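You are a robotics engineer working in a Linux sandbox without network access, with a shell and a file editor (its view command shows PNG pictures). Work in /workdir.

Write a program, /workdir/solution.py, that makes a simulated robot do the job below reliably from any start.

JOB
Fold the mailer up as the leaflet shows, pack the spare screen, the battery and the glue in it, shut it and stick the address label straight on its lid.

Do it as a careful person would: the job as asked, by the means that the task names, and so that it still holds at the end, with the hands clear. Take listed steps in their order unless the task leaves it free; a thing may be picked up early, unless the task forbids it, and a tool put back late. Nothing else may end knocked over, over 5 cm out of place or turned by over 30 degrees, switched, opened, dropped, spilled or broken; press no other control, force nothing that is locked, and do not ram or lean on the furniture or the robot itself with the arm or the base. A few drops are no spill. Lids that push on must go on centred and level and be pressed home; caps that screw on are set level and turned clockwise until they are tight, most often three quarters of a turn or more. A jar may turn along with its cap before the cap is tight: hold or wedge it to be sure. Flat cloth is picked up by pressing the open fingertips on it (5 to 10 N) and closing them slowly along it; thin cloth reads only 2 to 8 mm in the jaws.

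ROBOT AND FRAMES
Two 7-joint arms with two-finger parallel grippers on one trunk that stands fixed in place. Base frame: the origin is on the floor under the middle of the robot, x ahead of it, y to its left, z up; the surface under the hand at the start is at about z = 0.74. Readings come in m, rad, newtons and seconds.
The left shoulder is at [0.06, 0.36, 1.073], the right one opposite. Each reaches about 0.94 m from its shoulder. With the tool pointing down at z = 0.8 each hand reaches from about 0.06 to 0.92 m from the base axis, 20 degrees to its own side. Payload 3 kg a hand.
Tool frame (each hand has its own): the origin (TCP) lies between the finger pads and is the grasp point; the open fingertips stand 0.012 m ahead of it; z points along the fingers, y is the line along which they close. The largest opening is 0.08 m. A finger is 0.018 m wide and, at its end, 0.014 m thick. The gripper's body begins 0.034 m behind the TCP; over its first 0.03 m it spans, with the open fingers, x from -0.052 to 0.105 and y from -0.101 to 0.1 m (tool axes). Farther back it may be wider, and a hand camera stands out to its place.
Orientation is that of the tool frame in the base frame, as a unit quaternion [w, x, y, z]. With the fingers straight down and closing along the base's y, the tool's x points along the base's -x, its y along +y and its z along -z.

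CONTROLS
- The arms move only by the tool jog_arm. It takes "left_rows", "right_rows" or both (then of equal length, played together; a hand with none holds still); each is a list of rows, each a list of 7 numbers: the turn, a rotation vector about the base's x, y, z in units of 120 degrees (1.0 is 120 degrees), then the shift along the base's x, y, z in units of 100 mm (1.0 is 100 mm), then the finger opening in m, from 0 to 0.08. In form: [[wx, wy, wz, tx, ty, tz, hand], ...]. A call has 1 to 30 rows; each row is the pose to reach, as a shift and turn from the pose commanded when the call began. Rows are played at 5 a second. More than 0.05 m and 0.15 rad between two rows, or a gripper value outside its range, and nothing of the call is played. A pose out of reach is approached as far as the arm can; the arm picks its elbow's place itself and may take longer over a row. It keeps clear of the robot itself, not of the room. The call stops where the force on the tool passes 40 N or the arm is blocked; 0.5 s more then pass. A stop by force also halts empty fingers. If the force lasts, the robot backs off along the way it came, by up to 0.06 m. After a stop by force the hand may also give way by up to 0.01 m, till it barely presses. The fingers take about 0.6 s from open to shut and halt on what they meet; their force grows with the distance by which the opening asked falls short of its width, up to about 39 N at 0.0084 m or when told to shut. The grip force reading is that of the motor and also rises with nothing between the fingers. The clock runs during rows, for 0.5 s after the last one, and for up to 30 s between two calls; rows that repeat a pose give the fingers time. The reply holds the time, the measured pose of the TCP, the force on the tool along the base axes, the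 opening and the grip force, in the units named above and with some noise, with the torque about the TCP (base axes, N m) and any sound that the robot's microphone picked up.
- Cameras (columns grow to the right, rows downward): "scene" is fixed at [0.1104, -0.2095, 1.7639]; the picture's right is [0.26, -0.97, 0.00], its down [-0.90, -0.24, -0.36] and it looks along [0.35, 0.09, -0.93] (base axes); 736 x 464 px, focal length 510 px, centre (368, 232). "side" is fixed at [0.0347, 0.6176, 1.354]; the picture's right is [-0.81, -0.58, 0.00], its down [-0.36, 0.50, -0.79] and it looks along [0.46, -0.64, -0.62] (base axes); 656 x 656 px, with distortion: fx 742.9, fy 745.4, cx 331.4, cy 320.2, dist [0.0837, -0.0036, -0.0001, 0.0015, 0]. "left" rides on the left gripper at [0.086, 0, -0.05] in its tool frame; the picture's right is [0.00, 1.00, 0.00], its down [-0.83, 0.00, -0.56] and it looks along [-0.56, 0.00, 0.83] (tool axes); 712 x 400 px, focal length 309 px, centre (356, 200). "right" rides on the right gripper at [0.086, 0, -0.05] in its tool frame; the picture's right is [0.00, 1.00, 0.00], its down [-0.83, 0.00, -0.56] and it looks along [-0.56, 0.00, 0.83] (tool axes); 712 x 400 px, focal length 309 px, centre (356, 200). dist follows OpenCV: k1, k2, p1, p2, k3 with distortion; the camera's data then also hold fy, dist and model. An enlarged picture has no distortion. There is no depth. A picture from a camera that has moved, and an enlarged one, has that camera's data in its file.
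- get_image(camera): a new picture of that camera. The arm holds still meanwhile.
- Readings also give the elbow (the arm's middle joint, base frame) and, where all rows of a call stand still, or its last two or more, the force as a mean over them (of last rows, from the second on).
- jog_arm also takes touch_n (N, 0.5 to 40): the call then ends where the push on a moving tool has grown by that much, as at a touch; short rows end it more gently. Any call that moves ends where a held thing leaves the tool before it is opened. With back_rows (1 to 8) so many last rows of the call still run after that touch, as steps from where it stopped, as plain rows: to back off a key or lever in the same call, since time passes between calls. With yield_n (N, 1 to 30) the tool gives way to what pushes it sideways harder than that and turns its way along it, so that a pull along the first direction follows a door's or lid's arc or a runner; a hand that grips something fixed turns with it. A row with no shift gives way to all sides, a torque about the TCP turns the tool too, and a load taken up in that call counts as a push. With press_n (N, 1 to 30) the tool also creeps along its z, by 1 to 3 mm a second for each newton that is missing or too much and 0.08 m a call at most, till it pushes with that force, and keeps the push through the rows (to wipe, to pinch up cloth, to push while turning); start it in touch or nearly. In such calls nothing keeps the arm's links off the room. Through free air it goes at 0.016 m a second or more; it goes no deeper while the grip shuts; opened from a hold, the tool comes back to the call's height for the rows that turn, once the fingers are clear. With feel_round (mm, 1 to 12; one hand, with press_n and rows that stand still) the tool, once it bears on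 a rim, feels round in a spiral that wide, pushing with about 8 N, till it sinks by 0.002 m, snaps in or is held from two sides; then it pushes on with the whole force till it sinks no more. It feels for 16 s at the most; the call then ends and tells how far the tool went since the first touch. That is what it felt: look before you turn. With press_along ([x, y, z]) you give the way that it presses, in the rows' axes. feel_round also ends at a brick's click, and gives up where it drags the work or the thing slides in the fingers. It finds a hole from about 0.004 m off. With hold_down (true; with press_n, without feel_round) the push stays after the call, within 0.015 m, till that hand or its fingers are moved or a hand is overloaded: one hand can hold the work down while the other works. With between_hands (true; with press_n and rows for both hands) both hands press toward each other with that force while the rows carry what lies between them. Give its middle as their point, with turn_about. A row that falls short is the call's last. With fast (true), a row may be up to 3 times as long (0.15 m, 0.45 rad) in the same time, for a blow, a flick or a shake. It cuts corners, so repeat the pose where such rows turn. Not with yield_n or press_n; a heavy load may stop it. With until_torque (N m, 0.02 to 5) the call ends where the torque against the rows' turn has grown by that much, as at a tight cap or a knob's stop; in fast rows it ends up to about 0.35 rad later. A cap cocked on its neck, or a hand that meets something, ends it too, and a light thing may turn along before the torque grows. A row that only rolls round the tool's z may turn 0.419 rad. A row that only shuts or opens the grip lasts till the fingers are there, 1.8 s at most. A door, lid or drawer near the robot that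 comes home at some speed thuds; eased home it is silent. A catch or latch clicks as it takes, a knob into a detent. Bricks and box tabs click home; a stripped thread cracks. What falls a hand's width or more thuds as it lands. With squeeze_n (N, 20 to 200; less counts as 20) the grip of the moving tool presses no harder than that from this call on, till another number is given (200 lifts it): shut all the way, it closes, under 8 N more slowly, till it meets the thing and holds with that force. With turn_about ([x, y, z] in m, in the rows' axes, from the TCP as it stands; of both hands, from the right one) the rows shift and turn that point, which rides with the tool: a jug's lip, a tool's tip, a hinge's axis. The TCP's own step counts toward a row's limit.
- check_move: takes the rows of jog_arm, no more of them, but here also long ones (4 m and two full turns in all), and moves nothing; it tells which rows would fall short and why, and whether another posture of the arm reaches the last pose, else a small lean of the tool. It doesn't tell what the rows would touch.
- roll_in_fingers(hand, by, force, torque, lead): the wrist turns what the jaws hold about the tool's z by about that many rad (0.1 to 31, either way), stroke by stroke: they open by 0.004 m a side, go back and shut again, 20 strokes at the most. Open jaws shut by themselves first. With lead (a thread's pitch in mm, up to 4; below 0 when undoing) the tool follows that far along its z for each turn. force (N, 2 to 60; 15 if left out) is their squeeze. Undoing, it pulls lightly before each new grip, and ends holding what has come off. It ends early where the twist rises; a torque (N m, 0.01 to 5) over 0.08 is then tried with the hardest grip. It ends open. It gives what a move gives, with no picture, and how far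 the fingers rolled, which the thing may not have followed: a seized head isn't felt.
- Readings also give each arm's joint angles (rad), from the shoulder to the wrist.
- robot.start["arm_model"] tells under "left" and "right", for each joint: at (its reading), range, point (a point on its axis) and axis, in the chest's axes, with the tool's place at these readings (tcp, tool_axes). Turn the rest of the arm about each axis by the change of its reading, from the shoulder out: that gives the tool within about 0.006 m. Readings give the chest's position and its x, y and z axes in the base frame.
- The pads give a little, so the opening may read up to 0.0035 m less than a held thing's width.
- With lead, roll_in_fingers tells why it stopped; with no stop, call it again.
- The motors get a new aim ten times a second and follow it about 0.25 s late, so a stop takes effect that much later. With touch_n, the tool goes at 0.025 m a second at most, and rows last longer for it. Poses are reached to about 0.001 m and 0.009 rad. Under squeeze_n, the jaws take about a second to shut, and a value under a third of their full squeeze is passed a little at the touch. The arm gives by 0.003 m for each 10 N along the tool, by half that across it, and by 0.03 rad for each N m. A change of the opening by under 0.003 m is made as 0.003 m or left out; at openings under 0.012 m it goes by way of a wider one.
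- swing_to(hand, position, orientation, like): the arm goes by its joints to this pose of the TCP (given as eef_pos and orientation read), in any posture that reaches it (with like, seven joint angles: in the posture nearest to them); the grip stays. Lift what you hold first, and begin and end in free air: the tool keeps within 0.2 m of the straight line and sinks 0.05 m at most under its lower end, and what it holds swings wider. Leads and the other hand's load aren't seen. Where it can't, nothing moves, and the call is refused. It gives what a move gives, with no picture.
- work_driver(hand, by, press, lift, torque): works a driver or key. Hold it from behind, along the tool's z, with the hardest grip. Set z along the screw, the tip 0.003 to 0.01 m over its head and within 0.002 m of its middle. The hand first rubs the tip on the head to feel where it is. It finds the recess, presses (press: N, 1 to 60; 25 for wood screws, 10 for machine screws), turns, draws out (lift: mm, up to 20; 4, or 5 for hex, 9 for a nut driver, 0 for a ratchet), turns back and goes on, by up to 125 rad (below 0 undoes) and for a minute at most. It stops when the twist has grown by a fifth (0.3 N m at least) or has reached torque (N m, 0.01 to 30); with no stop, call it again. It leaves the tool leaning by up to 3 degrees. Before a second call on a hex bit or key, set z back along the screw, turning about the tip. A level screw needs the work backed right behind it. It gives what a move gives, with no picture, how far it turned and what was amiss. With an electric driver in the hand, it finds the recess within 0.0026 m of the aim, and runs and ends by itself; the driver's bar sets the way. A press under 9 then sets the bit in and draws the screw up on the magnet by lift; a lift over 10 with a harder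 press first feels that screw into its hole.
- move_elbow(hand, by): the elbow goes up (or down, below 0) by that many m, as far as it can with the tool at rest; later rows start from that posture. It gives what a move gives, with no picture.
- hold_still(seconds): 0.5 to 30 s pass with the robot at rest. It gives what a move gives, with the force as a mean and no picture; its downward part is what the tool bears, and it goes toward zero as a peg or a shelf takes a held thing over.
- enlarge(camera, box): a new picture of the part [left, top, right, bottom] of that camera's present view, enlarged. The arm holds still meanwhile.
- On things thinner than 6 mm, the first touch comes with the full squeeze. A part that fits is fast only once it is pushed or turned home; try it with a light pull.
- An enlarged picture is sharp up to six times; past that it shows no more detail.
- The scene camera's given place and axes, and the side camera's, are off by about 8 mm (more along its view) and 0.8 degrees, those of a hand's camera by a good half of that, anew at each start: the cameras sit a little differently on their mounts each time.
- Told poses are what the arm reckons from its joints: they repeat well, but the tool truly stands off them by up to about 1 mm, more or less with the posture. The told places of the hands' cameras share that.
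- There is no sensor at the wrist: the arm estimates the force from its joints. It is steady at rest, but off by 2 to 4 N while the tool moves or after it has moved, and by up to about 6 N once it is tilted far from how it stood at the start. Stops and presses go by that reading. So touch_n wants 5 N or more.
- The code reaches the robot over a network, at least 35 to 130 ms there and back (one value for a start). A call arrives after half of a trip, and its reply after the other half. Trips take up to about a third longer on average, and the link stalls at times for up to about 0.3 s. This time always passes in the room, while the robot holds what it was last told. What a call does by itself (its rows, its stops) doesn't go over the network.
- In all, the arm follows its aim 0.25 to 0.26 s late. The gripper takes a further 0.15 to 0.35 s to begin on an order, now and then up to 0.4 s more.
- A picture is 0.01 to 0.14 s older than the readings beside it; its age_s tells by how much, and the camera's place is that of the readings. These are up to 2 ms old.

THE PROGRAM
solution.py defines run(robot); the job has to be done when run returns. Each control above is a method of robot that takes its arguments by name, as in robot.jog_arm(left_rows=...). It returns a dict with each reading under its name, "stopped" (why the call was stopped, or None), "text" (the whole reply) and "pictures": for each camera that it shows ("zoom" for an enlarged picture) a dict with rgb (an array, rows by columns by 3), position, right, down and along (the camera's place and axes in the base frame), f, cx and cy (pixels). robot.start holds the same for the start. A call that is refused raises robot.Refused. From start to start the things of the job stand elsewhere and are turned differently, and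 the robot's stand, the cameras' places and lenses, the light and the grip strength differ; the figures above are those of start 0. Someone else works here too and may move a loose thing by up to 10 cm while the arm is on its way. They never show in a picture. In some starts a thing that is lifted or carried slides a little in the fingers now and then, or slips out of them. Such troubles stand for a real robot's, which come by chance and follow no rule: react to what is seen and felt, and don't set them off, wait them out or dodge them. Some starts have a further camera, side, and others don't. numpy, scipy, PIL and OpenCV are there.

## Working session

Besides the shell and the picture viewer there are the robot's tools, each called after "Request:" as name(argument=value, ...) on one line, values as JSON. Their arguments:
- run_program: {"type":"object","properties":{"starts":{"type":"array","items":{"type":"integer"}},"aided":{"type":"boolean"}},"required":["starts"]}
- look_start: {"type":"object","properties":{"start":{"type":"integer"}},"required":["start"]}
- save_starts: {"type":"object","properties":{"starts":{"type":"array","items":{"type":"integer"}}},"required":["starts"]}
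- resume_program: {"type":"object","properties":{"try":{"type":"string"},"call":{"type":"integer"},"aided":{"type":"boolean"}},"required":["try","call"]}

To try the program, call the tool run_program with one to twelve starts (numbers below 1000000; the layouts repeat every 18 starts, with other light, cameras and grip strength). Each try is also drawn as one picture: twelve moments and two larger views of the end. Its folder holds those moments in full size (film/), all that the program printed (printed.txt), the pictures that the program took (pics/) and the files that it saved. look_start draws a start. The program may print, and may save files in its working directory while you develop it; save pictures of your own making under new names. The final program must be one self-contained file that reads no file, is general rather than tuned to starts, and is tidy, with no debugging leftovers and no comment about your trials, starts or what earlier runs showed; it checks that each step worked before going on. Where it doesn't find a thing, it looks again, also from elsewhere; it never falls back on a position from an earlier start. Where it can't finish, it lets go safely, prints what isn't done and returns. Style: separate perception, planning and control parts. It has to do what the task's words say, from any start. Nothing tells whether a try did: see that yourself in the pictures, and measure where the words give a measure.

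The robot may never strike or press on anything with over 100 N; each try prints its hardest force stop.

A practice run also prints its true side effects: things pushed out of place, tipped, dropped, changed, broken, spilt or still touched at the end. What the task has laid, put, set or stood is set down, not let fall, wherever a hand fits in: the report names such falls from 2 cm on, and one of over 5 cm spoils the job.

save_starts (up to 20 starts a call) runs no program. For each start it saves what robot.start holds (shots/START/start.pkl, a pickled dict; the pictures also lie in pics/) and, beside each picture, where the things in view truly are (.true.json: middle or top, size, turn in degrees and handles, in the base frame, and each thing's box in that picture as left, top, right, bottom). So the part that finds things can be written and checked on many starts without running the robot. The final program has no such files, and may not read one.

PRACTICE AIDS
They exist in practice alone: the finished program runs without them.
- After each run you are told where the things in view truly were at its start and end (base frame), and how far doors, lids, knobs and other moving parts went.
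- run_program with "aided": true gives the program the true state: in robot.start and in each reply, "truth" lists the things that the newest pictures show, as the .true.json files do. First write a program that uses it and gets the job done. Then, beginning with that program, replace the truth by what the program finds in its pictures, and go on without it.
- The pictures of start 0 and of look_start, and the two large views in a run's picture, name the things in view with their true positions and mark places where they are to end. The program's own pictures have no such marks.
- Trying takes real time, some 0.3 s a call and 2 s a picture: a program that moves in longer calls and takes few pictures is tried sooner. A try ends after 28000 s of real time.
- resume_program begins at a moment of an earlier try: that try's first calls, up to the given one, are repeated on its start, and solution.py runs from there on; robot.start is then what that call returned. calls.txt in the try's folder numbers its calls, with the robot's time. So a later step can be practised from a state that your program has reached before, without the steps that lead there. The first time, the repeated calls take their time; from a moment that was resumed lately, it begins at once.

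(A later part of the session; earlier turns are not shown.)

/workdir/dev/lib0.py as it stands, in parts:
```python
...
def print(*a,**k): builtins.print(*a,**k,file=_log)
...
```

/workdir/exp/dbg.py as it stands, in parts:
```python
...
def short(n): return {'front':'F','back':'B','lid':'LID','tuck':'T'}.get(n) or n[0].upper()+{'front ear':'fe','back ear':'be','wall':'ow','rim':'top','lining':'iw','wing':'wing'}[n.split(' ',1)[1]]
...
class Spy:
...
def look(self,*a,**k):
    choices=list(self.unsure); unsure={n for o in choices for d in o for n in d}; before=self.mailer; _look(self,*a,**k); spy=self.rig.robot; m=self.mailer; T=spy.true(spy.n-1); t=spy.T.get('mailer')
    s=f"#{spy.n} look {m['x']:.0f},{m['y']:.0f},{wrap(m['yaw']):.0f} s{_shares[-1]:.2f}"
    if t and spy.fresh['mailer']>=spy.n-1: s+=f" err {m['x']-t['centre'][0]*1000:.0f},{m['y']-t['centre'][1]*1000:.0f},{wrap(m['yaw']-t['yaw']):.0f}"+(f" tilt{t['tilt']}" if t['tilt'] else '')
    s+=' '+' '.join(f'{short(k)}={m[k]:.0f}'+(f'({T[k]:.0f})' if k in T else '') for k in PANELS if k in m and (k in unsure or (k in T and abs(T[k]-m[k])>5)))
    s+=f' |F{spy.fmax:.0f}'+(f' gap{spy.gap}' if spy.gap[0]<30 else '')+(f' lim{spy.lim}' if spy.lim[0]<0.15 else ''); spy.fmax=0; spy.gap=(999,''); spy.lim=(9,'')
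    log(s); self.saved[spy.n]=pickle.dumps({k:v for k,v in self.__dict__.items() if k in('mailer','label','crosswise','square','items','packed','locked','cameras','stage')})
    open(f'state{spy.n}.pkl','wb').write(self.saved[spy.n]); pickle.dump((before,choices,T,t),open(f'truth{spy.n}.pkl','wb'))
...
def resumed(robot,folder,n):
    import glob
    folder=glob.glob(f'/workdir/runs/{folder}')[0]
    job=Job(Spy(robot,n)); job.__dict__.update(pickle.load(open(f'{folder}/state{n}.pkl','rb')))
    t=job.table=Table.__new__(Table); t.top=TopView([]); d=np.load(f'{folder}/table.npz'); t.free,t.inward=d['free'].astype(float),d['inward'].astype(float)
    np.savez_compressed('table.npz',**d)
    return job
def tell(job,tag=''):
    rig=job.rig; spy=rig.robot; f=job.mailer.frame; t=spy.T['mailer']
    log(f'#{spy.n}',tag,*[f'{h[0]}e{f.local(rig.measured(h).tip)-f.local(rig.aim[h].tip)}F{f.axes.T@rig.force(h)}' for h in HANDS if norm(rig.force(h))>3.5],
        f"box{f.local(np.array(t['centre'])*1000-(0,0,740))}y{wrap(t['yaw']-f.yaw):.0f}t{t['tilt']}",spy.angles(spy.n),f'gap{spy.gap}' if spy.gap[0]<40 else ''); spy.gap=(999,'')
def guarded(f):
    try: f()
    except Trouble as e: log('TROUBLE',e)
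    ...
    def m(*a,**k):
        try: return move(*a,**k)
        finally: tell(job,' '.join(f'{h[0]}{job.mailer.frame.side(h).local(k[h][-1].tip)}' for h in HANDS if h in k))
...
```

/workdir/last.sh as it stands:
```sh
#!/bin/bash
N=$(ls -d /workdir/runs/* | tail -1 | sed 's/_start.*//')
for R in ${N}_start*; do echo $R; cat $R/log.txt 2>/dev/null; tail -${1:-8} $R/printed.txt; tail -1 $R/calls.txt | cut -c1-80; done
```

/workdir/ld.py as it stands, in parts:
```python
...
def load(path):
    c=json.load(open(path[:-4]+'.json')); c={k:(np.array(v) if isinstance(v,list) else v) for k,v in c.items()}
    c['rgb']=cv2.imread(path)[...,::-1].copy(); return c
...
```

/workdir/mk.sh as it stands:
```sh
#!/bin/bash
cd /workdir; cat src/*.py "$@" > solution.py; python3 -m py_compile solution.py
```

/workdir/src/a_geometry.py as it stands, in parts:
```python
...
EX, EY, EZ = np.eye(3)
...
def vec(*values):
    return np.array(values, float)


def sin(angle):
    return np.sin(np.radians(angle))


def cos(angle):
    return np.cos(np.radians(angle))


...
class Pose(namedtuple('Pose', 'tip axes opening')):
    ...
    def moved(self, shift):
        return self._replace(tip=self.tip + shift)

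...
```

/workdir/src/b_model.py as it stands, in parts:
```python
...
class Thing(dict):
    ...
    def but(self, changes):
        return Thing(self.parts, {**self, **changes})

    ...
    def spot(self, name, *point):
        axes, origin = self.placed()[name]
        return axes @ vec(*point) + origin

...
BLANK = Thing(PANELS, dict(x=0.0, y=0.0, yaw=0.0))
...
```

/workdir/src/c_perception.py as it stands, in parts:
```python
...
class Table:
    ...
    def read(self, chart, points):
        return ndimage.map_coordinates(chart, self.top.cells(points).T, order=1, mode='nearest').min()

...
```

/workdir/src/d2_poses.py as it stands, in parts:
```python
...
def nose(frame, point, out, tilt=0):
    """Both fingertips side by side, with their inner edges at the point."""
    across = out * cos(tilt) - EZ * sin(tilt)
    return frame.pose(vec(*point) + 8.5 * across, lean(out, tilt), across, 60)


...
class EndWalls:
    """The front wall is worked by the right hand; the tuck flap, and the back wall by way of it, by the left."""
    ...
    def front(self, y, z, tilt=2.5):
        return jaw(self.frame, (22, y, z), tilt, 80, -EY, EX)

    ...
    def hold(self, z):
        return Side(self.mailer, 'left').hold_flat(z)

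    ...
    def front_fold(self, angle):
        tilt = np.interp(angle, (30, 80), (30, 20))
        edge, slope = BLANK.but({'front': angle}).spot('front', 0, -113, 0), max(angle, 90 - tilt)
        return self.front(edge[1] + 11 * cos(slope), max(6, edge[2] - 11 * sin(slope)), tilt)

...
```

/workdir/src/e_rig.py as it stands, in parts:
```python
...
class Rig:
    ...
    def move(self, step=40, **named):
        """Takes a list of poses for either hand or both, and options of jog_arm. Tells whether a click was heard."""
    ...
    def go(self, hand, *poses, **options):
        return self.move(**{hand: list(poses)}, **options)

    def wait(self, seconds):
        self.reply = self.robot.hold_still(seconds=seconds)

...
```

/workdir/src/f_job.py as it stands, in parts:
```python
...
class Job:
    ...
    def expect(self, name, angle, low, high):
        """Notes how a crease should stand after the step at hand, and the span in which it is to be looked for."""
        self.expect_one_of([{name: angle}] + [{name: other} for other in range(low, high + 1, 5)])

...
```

View /tmp/m.png

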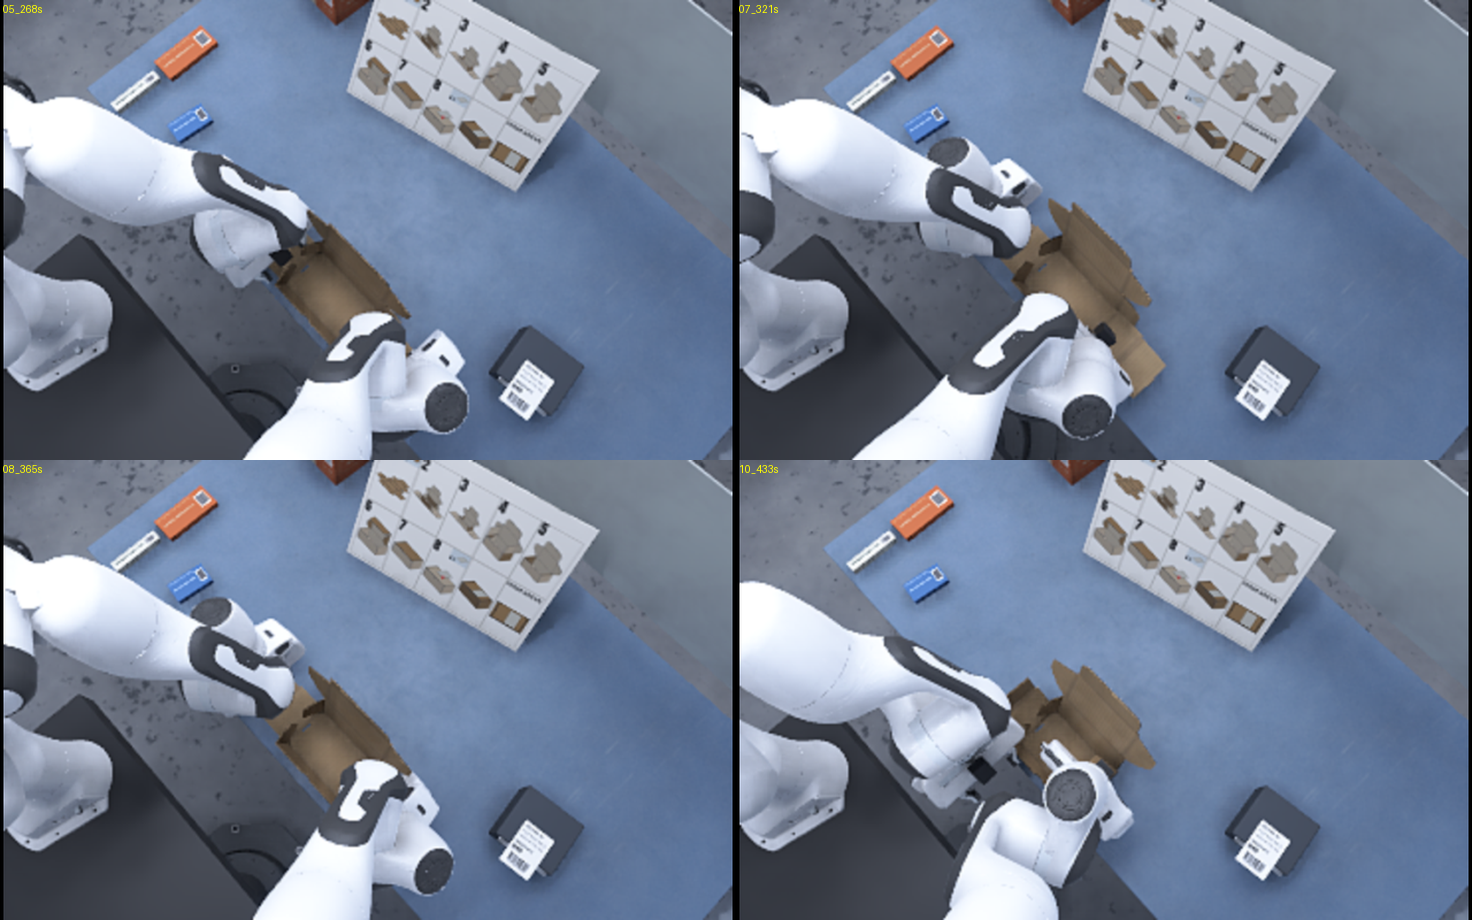

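```bash
cd /workdir; cat > lds.py <<'EOF'
import sys,os,pickle,glob,types
cwd=os.getcwd(); os.chdir('/tmp/w')
src=''.join(open(f).read() for f in sorted(glob.glob('/workdir/src/*.py')))+open('/workdir/exp/dbg.py').read()
exec(compile(src,'all','exec'),globals()); os.chdir(cwd)
EOF
python3 - <<'EOF'
from lds import *
for f in sorted(glob.glob('runs/10[01]_start14/truth*.pkl'),key=lambda f:int(f.split('truth')[1][:-4])):
    b,c,T,t=pickle.load(open(f,'rb')); m=pickle.load(open(f.replace('truth','state'),'rb'))['mailer']
    print(f,{short(k):(round(v),round(m[k])) for k,v in T.items() if abs(v)>2},round(m['front']),round(m['back']))
EOF
grep -h -i -E "hold|held|wait" runs/0[3-5]*/log.txt | cut -c1-170 | head -30
```

```text
runs/100_start14/truth85.pkl {'T': (14, 14), 'F': (82, 83)} 83 0
runs/101_start14/truth95.pkl {'F': (82, 84), 'T': (14, 17), 'B': (80, 81)} 84 81
runs/101_start14/truth103.pkl {'T': (14, 15)} 83 79
runs/101_start14/truth112.pkl {'T': (14, 15), 'Lfe': (76, 77)} 79 79
runs/101_start14/truth125.pkl {'T': (14, 15), 'Lfe': (76, 78), 'Lbe': (72, 74)} 78 74
runs/101_start14/truth134.pkl {'T': (14, 15), 'Rfe': (79, 88), 'Lfe': (76, 78), 'Lbe': (71, 74)} 77 74
runs/101_start14/truth147.pkl {'T': (14, 15), 'Rfe': (79, 88), 'Lfe': (76, 78), 'Lbe': (71, 74), 'Rbe': (72, 75)} 77 73
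runs/101_start14/truth154.pkl {'T': (14, 15), 'Rfe': (79, 88), 'Lfe': (76, 78), 'Lbe': (71, 74), 'Liw': (22, 23), 'Rbe': (72, 75), 'Riw': (22, 25)} 77 73
#14 hold |l e1,1,5 F-3,-6,10 |r e0,-0,0 F0,1,0 |box 1,9,2 y-86 t0 T=15
#10 hold |l e0,-0,8 F-3,-8,24 |r e0,-1,0 F2,1,0 |box 0,0,1 y-86 t0 F=10 T=14
#14 hold |l e0,-0,8 F-8,-8,25 |r e1,-1,0 F-1,-0,0 |box -0,-3,1 y-86 t0 F=17 [l base:-0 cam/LID:1]
wait t 39.7 F [-7.  4. 22.] e [-0.  -0.9  8. ] rot [ 0.  -0.2 -0.1] 
#26 hold |l e0,-0,1 F-0,-1,0 |r e0,-0,7 F-2,-9,19 |box 0,0,2 y-86 t0 F=84 T=14 [r Riw:0]
#14 hold |l e-0,-1,0 F-1,-1,0 |r e0,0,7 F-1,-8,19 |box 0,0,2 y-86 t0 T=15 F=84 [r Riw:0]
#23 held |l e-1,-1,0 F-1,-1,2 |r e0,0,7 F-1,-8,19 |box 0,0,2 y-86 t0 T=20 F=84 LID=13 B=87 Rbe=-3 [r Riw:0]
```

```bash
cd /workdir; cat > exp/r1.py <<'EOF'
def main(robot):
    job=resumed(robot,'100_start14',85); rig=job.rig; plan=EndWalls(job.mailer)
    rig.move(left=[plan.hold(150),plan.hold(8)],right=[plan.front(-125,130,30),plan.front_fold(60)])
    rig.go('left',plan.hold(-3),step=3); tell(job)
    for top,t in ((141,15),(141,30),(141,60),(150,15),(160,15)):
        rig.go('right',*map(plan.front_fold,np.linspace(60,top,12))); tell(job,top)
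        for _ in range(t//15): rig.wait(15)
        tell(job,t)
        rig.go('right',*map(plan.front_fold,np.linspace(top,60,12))); tell(job,'rel'); rig.wait(20); tell(job,'later')
def run(robot): guarded(lambda: main(robot))
EOF
./mk.sh exp/dbg.py exp/r1.py
```

```text
(no output)
```

Request:
resume_program(try="100_start14", call=85, aided=true)

```text
start 14: the program ran to its end; ended at 450 s after 27 calls; force stops 0; side effects: order mailer left inner is still touched; picture: runs/103_start14/film.png
truly, at the start (base frame, m): mailer middle [0.449, 0.106, 0.741], turned -86.0 degrees; spare screen middle [0.583, 0.398, 0.748], turned -55.0 degrees; mailer inside top [0.453, 0.106, 0.743], turned -86.0 degrees; battery middle [0.48, 0.523, 0.748], turned -6.0 degrees; glue middle [0.7, 0.265, 0.749], turned -145.0 degrees; address label middle [0.588, -0.326, 0.815], turned -82.0 degrees; mailer left inner wall middle [0.435, 0.297, 0.741], turned to -0.0 degrees (shut 90.0, open 0.0); label feeder middle [0.628, -0.32, 0.777], turned -82.0 degrees; mailer right lid wing middle [0.616, 0.017, 0.741], turned to 0.0 degrees (shut 90.0, open 0.0); mailer left wall top middle [0.437, 0.262, 0.741], turned to -0.0 degrees (shut 90.0, open 0.0); mailer right back ear middle [0.536, 0.005, 0.741], turned to 0.0 degrees (shut 90.0, open 0.0); mailer left outer wall middle [0.44, 0.226, 0.741], turned to -0.0 degrees (shut 90.0, open 0.0); mailer right inner wall middle [0.463, -0.086, 0.741], turned to -0.0 degrees (shut 90.0, open 0.0); mailer left back ear middle [0.521, 0.217, 0.741], turned to 0.0 degrees (shut 90.0, open 0.0); mailer right wall top middle [0.46, -0.051, 0.741], turned to -0.0 degrees (shut 90.0, open 0.0); mailer right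 outer wall middle [0.457, -0.015, 0.741], turned to -0.0 degrees (shut 90.0, open 0.0)
truly, at the end (base frame, m): mailer middle [0.57, 0.028, 0.742], turned 0.0 degrees; spare screen middle [0.58, 0.66, 0.748], turned 0.0 degrees; mailer inside top [0.57, 0.032, 0.743], turned 0.0 degrees; battery middle [0.48, 0.523, 0.748], turned -6.0 degrees; glue middle [0.442, 0.66, 0.749], turned 0.0 degrees; address label middle [0.588, -0.326, 0.815], turned -82.0 degrees; mailer left inner wall middle [0.378, 0.027, 0.741], turned to 0.1 degrees (shut 90.0, open 0.0); mailer left wall top middle [0.413, 0.027, 0.741], turned to -0.2 degrees (shut 90.0, open 0.0); mailer front wall middle [0.57, -0.021, 0.774], turned to 90.8 degrees (shut 90.0, open 0.0); mailer left outer wall middle [0.449, 0.028, 0.742], turned to -0.0 degrees (shut 90.0, open 0.0); mailer left front ear middle [0.465, -0.029, 0.773], turned to -21.5 degrees (shut 90.0, open 0.0); mailer left back ear middle [0.463, 0.108, 0.742], turned to 0.7 degrees (shut 90.0, open 0.0); mailer right front ear middle [0.675, -0.028, 0.773], turned to -21.5 degrees (shut 90.0, open 0.0); mailer back wall middle [0.57, 0.109, 0.742], turned to 0.0 degrees (shut 90.0, open 0.0); mailer right outer wall middle [0.691, 0.028, 0.742], turned to 0.0 degrees (shut 90.0, open 0.0); mailer left lid wing middle [0.469, 0.188, 0.742], turned to 0.5 degrees (shut 90.0, open 0.0)
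truly, parts that move: mailer left inner wall turns from 90 (shut) to 0 (open) degrees: -0 at the start, -0 to 0.1 on the way, 0.1 at the end; mailer right lid wing turns from 90 (shut) to 0 (open) degrees: 0 at the start, 0 to 0 on the way, 0 at the end; mailer left wall top turns from 90 (shut) to 0 (open) degrees: -0 at the start, -0.2 to -0 on the way, -0.2 at the end; mailer right back ear turns from 90 (shut) to 0 (open) degrees: 0 at the start, 0 to 0.1 on the way, 0.1 at the end; mailer left outer wall turns from 90 (shut) to 0 (open) degrees: -0 at the start, -0 to -0 on the way, -0 at the end; mailer right inner wall turns from 90 (shut) to 0 (open) degrees: -0 at the start, -0 to -0 on the way, -0 at the end; mailer left back ear turns from 90 (shut) to 0 (open) degrees: 0 at the start, 0 to 1 on the way, 0.7 at the end; mailer right wall top turns from 90 (shut) to 0 (open) degrees: -0 at the start, -0 to -0 on the way, -0 at the end
```

```bash
cd /workdir; ./last.sh 3
```

```text
/workdir/runs/103_start14
#88  le[ 0. -0.  6.]F[-1.  4. 18.] box[-1.  1.  2.]y-0t0 F=82 
#89 141 le[ 0. -0.  6.]F[-1.  4. 18.] re[-0. -2.  2.]F[-1. -5.  6.] box[-1.  1.  2.]y1t0 F=138 Rfe=-3 Lfe=-3 gap(34, 'l7/l6#89')
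#90 15 le[ 0. -0.  6.]F[-1.  3. 18.] re[ 0. -1.  1.]F[-0. -4.  5.] box[-1.  1.  2.]y1t0 F=138 Rfe=-5 Lfe=-5 gap(34, 'l7/l6#90')
#91 rel le[ 0. -0.  6.]F[-1.  3. 18.] box[-1.  1.  2.]y1t0 F=82 
#92 later le[ 0. -1.  6.]F[-1.  3. 18.] box[-1.  1.  2.]y1t0 F=82 
#93 141 le[ 1. -1.  6.]F[-1.  3. 18.] re[-0. -2.  1.]F[-1. -4.  7.] box[-1.  1.  2.]y1t0 F=138 Rfe=-3 Lfe=-3 gap(34, 'l7/l6#93')
#95 30 le[ 1. -1.  6.]F[-0.  2. 18.] re[ 0. -1.  1.]F[ 0. -2.  6.] box[-1.  2.  2.]y1t0 F=138 Rfe=-5 Lfe=-5 gap(34, 'l7/l6#94')
#96 rel le[ 1. -1.  6.]F[-0.  2. 17.] box[-1.  2.  2.]y1t0 F=82 
#97 later le[ 1. -1.  6.]F[-1.  2. 18.] re[-1. -0.  0.]F[-3. -2.  0.] box[-1.  1.  2.]y1t0 F=82 
#98 141 le[ 1. -1.  6.]F[-0.  2. 18.] re[-0. -2.  2.]F[-2. -4.  4.] box[-1.  2.  2.]y1t0 F=137 Rfe=-2 Lfe=-2 gap(33, 'l7/l6#98')
#102 60 le[ 1. -1.  6.]F[ 0.  2. 17.] re[ 0. -1.  1.]F[-1. -3.  3.] box[-1.  2.  2.]y1t0 F=138 Rfe=-4 Lfe=-4 gap(33, 'l7/l6#99')
#103 rel le[ 1. -1.  6.]F[-0.  3. 18.] box[-1.  2.  2.]y1t0 F=82 
#104 later le[ 1. -1.  6.]F[-0.  2. 18.] box[-1.  2.  2.]y1t0 F=82 
#105 150 le[ 1. -1.  6.]F[ 0.  2. 17.] re[ 0. -3.  5.]F[-2. -7. 13.] box[-1.  3.  1.]y1t0 F=141 Rfe=-5 Lfe=-5 gap(32, 'l7/l6#105')
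#106 15 le[ 1. -1.  6.]F[ 0.  2. 17.] re[ 0. -1.  3.]F[-0. -3.  7.] box[-1.  3.  1.]y1t0 F=144 Rfe=-17 Lfe=-17 gap(31, 'l7/l6#106')
#107 rel le[ 1. -1.  6.]F[ 0.  2. 17.] box[-1.  3.  2.]y1t0 F=86 Rfe=-6 Lfe=-6 
#108 later le[ 1. -1.  6.]F[ 0.  2. 18.] box[-1.  3.  2.]y1t0 F=86 Rfe=-6 Lfe=-6 
#109 160 le[ 1. -1.  6.]F[ 2.  1. 17.] re[ 1. -3. 10.]F[-6. -9. 21.] box[0. 6. 1.]y2t0 F=144 Rfe=-12 Lfe=-12 gap(28, 'l6/blade#109')
#110 15 le[ 1. -1.  6.]F[ 1.  2. 17.] re[1. 0. 5.]F[-2. -0. 10.] box[0. 6. 1.]y2t0 F=152 Rfe=-43 Lfe=-43 gap(27, 'l6/blade#110')
#111 rel le[ 1. -1.  6.]F[ 1.  2. 17.] box[0. 6. 2.]y2t0 F=91 Rfe=-22 Lfe=-22 
#112 later le[ 1. -1.  6.]F[ 0.  2. 17.] box[0. 6. 2.]y2t0 F=91 Rfe=-22 Lfe=-22 
112 450.1 s hold_still
```

```bash
cd /workdir; cat > exp/r1.py <<'EOF'
def main(robot):
    job=resumed(robot,'099_start14',70); rig=job.rig; plan=EndWalls(job.mailer); f=plan.frame
    def edge(angle):
        give = np.clip(0.8 * angle, 0, 8)
        angles = {'back': angle, 'lid': give, 'tuck': job.mailer['tuck'] + 0.35 * give}
        e, slope = BLANK.but(angles).spot('tuck', 0, 267.5, 0), max(sum(angles.values()), 68)
        return nose(f,(0,e[1] - 12 * cos(slope), max(8, e[2] - 12 * sin(slope))),EY,22)
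    def face(name,angle,r,tilt=22):
        s=1 if name=='back' else -1
        return nose(f,BLANK.but({name:angle}).spot(name,0,s*(49+r),0),EY*s,tilt)
    rig.move(left=[nose(f,(0,280,130),EY,22),nose(f,(0,276,8),EY,22)], right=[plan.hold(150), plan.hold(8)])
    rig.go('right', plan.hold(-3), step=3); tell(job)
    for a,b in ((-2,30),(30,80),(80,118)):
        rig.go('left',*map(edge,np.linspace(a,b,8))); tell(job,b)
    rig.go('left',face('back',128,150),face('back',128,100),face('back',130,55),step=15); tell(job,'slid')
    for a in (140,150,160,168,174):
        rig.go('left',face('back',a,55),step=2); tell(job,a); rig.wait(4); tell(job)
    rig.wait(10); tell(job)
    rig.go('left',*[face('back',a,55) for a in (160,145,130,120)],face('back',118,100),face('back',116,150),edge(110),edge(95),edge(80),step=20); tell(job,'rel')
    rig.move(left=[rig.aim['left'].moved(vec(0,60,40))],right=[plan.hold(60)])
    job.expect('back',95,0,110); job.expect('left back ear',-30,-60,0); job.expect('right back ear',-30,-60,0); job.look()
    plan=EndWalls(job.mailer); f=plan.frame
    def fold(angle):
        tilt=28
        e, slope = BLANK.but({'front': angle}).spot('front', 0, -113, 0), max(angle, 90 - tilt)
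        return nose(f,(0,e[1] + 10 * cos(slope), max(9.5, e[2] - 10 * sin(slope))),-EY,tilt)
    rig.move(left=[plan.hold(260),plan.hold(8)],right=[nose(f,(0,-125,130),-EY,28),nose(f,(0,-120,10),-EY,28)])
    rig.go('left',plan.hold(-3),step=3); tell(job)
    for a,b in ((15,40),(40,90),(90,135)):
        rig.go('right',*map(fold,np.linspace(a,b,8)),step=20); tell(job,b)
    for a in (150,160,168,174):
        rig.go('right',fold(a),step=2); tell(job,a); rig.wait(4); tell(job)
    rig.wait(10); tell(job)
    rig.go('right',*map(fold,range(160,70,-10))); tell(job)
    rig.move(left=[plan.hold(60)],right=[rig.aim['right'].moved(vec(0,-20,60))])
    job.expect('front',95,0,110); job.expect('left front ear',-30,-60,0); job.expect('right front ear',-30,-60,0); job.look()
def run(robot): guarded(lambda: main(robot))
EOF
./mk.sh exp/dbg.py exp/r1.py
```

```text
(no output)
```

Request:
resume_program(try="099_start14", call=70, aided=true)

```text
start 14: the program ran to its end; ended at 254 s after 42 calls; force stops 0; side effects: none; picture: runs/104_start14/film.png
truly, at the start (base frame, m): mailer middle [0.449, 0.106, 0.741], turned -86.0 degrees; spare screen middle [0.583, 0.398, 0.748], turned -55.0 degrees; mailer inside top [0.453, 0.106, 0.743], turned -86.0 degrees; battery middle [0.48, 0.523, 0.748], turned -6.0 degrees; glue middle [0.7, 0.265, 0.749], turned -145.0 degrees; address label middle [0.588, -0.326, 0.815], turned -82.0 degrees; mailer left inner wall middle [0.435, 0.297, 0.741], turned to -0.0 degrees (shut 90.0, open 0.0); label feeder middle [0.628, -0.32, 0.777], turned -82.0 degrees; mailer right lid wing middle [0.616, 0.017, 0.741], turned to 0.0 degrees (shut 90.0, open 0.0); mailer left wall top middle [0.437, 0.262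, 0.741], turned to -0.0 degrees (shut 90.0, open 0.0); mailer right back ear middle [0.536, 0.005, 0.741], turned to 0.0 degrees (shut 90.0, open 0.0); mailer left outer wall middle [0.44, 0.226, 0.741], turned to -0.0 degrees (shut 90.0, open 0.0); mailer right inner wall middle [0.463, -0.086, 0.741], turned to -0.0 degrees (shut 90.0, open 0.0); mailer left back ear middle [0.521, 0.217, 0.741], turned to 0.0 degrees (shut 90.0, open 0.0); mailer right wall top middle [0.46, -0.051, 0.741], turned to -0.0 degrees (shut 90.0, open 0.0); mailer right outer wall middle [0.457, -0.015, 0.741], turned to -0.0 degrees (shut 90.0, open 0.0)
truly, at the end (base frame, m): mailer middle [0.572, 0.048, 0.741], turned 6.0 degrees; spare screen middle [0.58, 0.66, 0.748], turned 0.0 degrees; mailer inside top [0.572, 0.052, 0.743], turned 6.0 degrees; battery middle [0.48, 0.523, 0.748], turned -6.0 degrees; glue middle [0.442, 0.66, 0.749], turned 0.0 degrees; address label middle [0.588, -0.326, 0.815], turned -82.0 degrees; mailer tuck flap middle [0.572, 0.054, 0.924], turned to 13.1 degrees (shut 90.0, open 0.0); mailer lid middle [0.57, 0.077, 0.852], turned to 3.6 degrees (shut 90.0, open 0.0); mailer right lid wing middle [0.67, 0.087, 0.851], turned to 0.0 degrees (shut 90.0, open 0.0); mailer left lid wing middle [0.469, 0.066, 0.851], turned to 0.5 degrees (shut 90.0, open 0.0); mailer front wall middle [0.577, -0.001, 0.774], turned to 88.9 degrees (shut 90.0, open 0.0); mailer back wall middle [0.568, 0.092, 0.774], turned to 99.1 degrees (shut 90.0, open 0.0); mailer left front ear middle [0.473, -0.017, 0.772], turned to -13.4 degrees (shut 90.0, open 0.0); mailer right back ear middle [0.666, 0.117, 0.774], turned to -44.8 degrees (shut 90.0, open 0.0); mailer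 right front ear middle [0.683, 0.005, 0.772], turned to -13.4 degrees (shut 90.0, open 0.0); mailer left back ear middle [0.467, 0.097, 0.774], turned to -44.8 degrees (shut 90.0, open 0.0)
truly, parts that move: mailer left inner wall turns from 90 (shut) to 0 (open) degrees: -0 at the start, -0 to 6 on the way, 0.1 at the end; mailer right lid wing turns from 90 (shut) to 0 (open) degrees: 0 at the start, 0 to 0 on the way, 0 at the end; mailer left wall top turns from 90 (shut) to 0 (open) degrees: -0 at the start, -0.2 to 5.4 on the way, -0.1 at the end; mailer right back ear turns from 90 (shut) to 0 (open) degrees: 0 at the start, -78.1 to 0 on the way, -44.8 at the end; mailer left outer wall turns from 90 (shut) to 0 (open) degrees: -0 at the start, -0.8 to 2.3 on the way, 0 at the end; mailer right inner wall turns from 90 (shut) to 0 (open) degrees: -0 at the start, -0 to -0 on the way, -0 at the end; mailer left back ear turns from 90 (shut) to 0 (open) degrees: 0 at the start, -78.1 to 0.3 on the way, -44.8 at the end; mailer right wall top turns from 90 (shut) to 0 (open) degrees: -0 at the start, -0 to -0 on the way, -0 at the end
```

```bash
cd /workdir; ./last.sh 3
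```

```text
/workdir/runs/104_start14
#73  re[-1.  0.  6.]F[-2. -6. 17.] box[-0.  0.  2.]y0t0 T=14 F=17 
#74 30 le[ 0.  1. -0.]F[-1.  3.  2.] re[-1.  0.  6.]F[-2. -6. 17.] box[-0. -1.  2.]y0t0 T=26 LID=16 B=21 
#75 80 re[-0.  0.  6.]F[-2. -5. 17.] box[-0. -1.  2.]y0t0 T=21 LID=14 B=75 
#76 118 re[-0.  0.  6.]F[-1. -5. 17.] box[-0. -1.  2.]y-1t0 T=18 F=17 LID=11 
#77 slid le[ 0.  2. -0.]F[-2.  3.  1.] re[-0.  1.  6.]F[-2. -4. 17.] box[-0. -1.  2.]y0t0 F=17 LID=3 B=129 
#78 140 le[0. 2. 1.]F[-3.  4.  4.] re[-0.  1.  6.]F[-1. -4. 17.] box[-0. -1.  1.]y-1t0 F=17 LID=3 B=137 Lbe=-2 Rbe=-2 
#79  le[1. 1. 0.]F[-3.  3.  3.] re[-0.  1.  6.]F[-1. -4. 16.] box[-0. -1.  1.]y-1t0 F=17 LID=3 B=138 Lbe=-5 Rbe=-5 
#80 150 le[1. 3. 5.]F[-5.  7. 12.] re[-0.  1.  6.]F[-1. -4. 16.] box[-0. -2.  1.]y-1t0 F=17 LID=3 B=143 Lbe=-12 Rbe=-12 
#81  le[1. 1. 3.]F[-4.  5.  9.] re[-0.  1.  6.]F[-1. -4. 16.] box[-0. -2.  1.]y-1t0 F=17 LID=3 B=146 Lbe=-22 Rbe=-22 
#82 160 le[1. 4. 8.]F[-9. 12. 22.] re[-0.  1.  6.]F[-0. -4. 16.] box[-0. -2.  1.]y-1t0 F=17 LID=3 B=150 Lbe=-28 Rbe=-28 
#83  le[1. 1. 4.]F[-3.  5. 10.] re[-0.  1.  6.]F[-1. -4. 16.] box[-0. -2.  1.]y-1t0 F=17 LID=3 B=155 Lbe=-53 Rbe=-53 
#84 168 le[1. 1. 7.]F[-7.  8. 21.] re[-0.  1.  6.]F[-0. -3. 16.] box[-0. -2.  1.]y-1t0 F=17 LID=3 B=159 Lbe=-65 Rbe=-65 
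#85  le[1. 1. 7.]F[-6.  6. 19.] re[-0.  1.  6.]F[-0. -4. 16.] box[-0. -2.  1.]y-1t0 F=17 LID=3 B=161 Lbe=-74 Rbe=-74 
#86 174 le[ 1.  2. 12.]F[-8.  8. 28.] re[-0.  1.  6.]F[-0. -3. 16.] box[-0. -2.  1.]y-1t0 F=17 LID=3 B=162 Lbe=-76 Rbe=-76 
#87  le[ 1.  2. 11.]F[-8.  8. 29.] re[0. 1. 6.]F[-0. -3. 16.] box[-0. -2.  1.]y-1t0 F=17 LID=3 B=162 Lbe=-78 Rbe=-78 
#88  le[ 1.  2. 11.]F[-8.  8. 28.] re[0. 1. 6.]F[ 0. -3. 16.] box[-0. -3.  1.]y-1t0 F=17 LID=3 B=162 Lbe=-78 Rbe=-78 
#89 rel re[0. 1. 6.]F[-0. -3. 16.] box[-0. -2.  2.]y-1t0 T=13 LID=4 B=101 Lbe=-45 
#93 look 570,18,-3 s0.71 err 1,-0,-0 B=103(101) Lbe=-46(-45) Rbe=-46(-45) |F31 lim(0.14, 'rq7#74')
#95  le[0. 0. 6.]F[-2.  3. 18.] box[-1.  0.  2.]y0t0 F=17 B=100 Lbe=-45 
#96 40 le[0. 0. 6.]F[-1.  2. 18.] re[-0. -2.  1.]F[ 0. -5. -1.] box[-1.  2.  5.]y1t1 F=36 LID=4 B=100 Lbe=-45 
#97 90 le[1. 1. 6.]F[ 1.  3. 17.] re[-0. -2.  0.]F[ 0. -5.  2.] box[-3. 10. 34.]y3t12 F=70 LID=4 B=100 Lbe=-45 Liw=6 Ltop=5 
#98 135 le[1. 1. 6.]F[ 0.  4. 18.] re[ 2. -2.  1.]F[ 2. -5. -0.] box[ 1. 32. 12.]y9t5 F=109 LID=4 B=99 Lbe=-45 Low=2 
#99 150 le[1. 1. 6.]F[-0.  4. 18.] re[ 2. -2.  2.]F[ 2. -6.  2.] box[ 1. 32.  2.]y9t0 F=125 LID=4 B=99 Lbe=-45 
#100  le[1. 1. 6.]F[-0.  4. 18.] re[ 2. -1.  2.]F[ 2. -5.  2.] box[ 1. 32.  2.]y9t0 F=126 LID=4 B=99 Lbe=-45 
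#101 160 le[1. 1. 6.]F[ 0.  4. 18.] re[1. 0. 5.]F[-1. -1.  8.] box[ 1. 32.  1.]y9t0 F=137 LID=4 Rfe=-2 Lfe=-2 B=99 Lbe=-45 
#102  le[1. 1. 6.]F[ 0.  4. 18.] re[1. 0. 5.]F[-1. -1.  8.] box[ 1. 32.  1.]y9t0 F=138 LID=4 Rfe=-4 Lfe=-4 B=99 Lbe=-45 
#103 168 le[1. 1. 6.]F[ 1.  4. 18.] re[ 1. -0.  9.]F[-3. -4. 20.] box[ 1. 32.  1.]y9t0 F=142 LID=4 Rfe=-8 Lfe=-8 B=99 Lbe=-45 
#104  le[1. 1. 6.]F[ 0.  4. 18.] re[0. 1. 8.]F[-2. -1. 17.] box[ 1. 32.  1.]y9t0 F=144 LID=4 Rfe=-17 Lfe=-17 B=99 Lbe=-45 
#105 174 le[1. 1. 6.]F[ 0.  5. 18.] re[ 1.  1. 11.]F[-3. -0. 25.] box[ 1. 32.  1.]y9t0 F=146 LID=4 Rfe=-20 Lfe=-20 B=99 Lbe=-45 
#106  le[1. 1. 6.]F[ 1.  4. 17.] re[ 0.  1. 10.]F[-2.  0. 22.] box[ 1. 32.  1.]y9t0 F=149 LID=4 Rfe=-28 Lfe=-28 B=99 Lbe=-45 
#107  le[1. 1. 6.]F[ 1.  4. 18.] re[ 0.  1. 10.]F[-2.  1. 22.] box[ 1. 32.  1.]y9t0 F=149 LID=4 Rfe=-29 Lfe=-29 B=99 Lbe=-45 
#108  le[1. 1. 6.]F[ 0.  4. 18.] box[ 1. 32.  2.]y9t0 F=89 LID=4 Rfe=-13 Lfe=-13 B=99 Lbe=-45 
#112 look 574,49,6 s0.64 err 2,1,-0 F=112(89) Lfe=-24(-13) Rfe=-29(-13) |F25 lim(0.12, 'lq7#97')
112 254.1 s get_image
```

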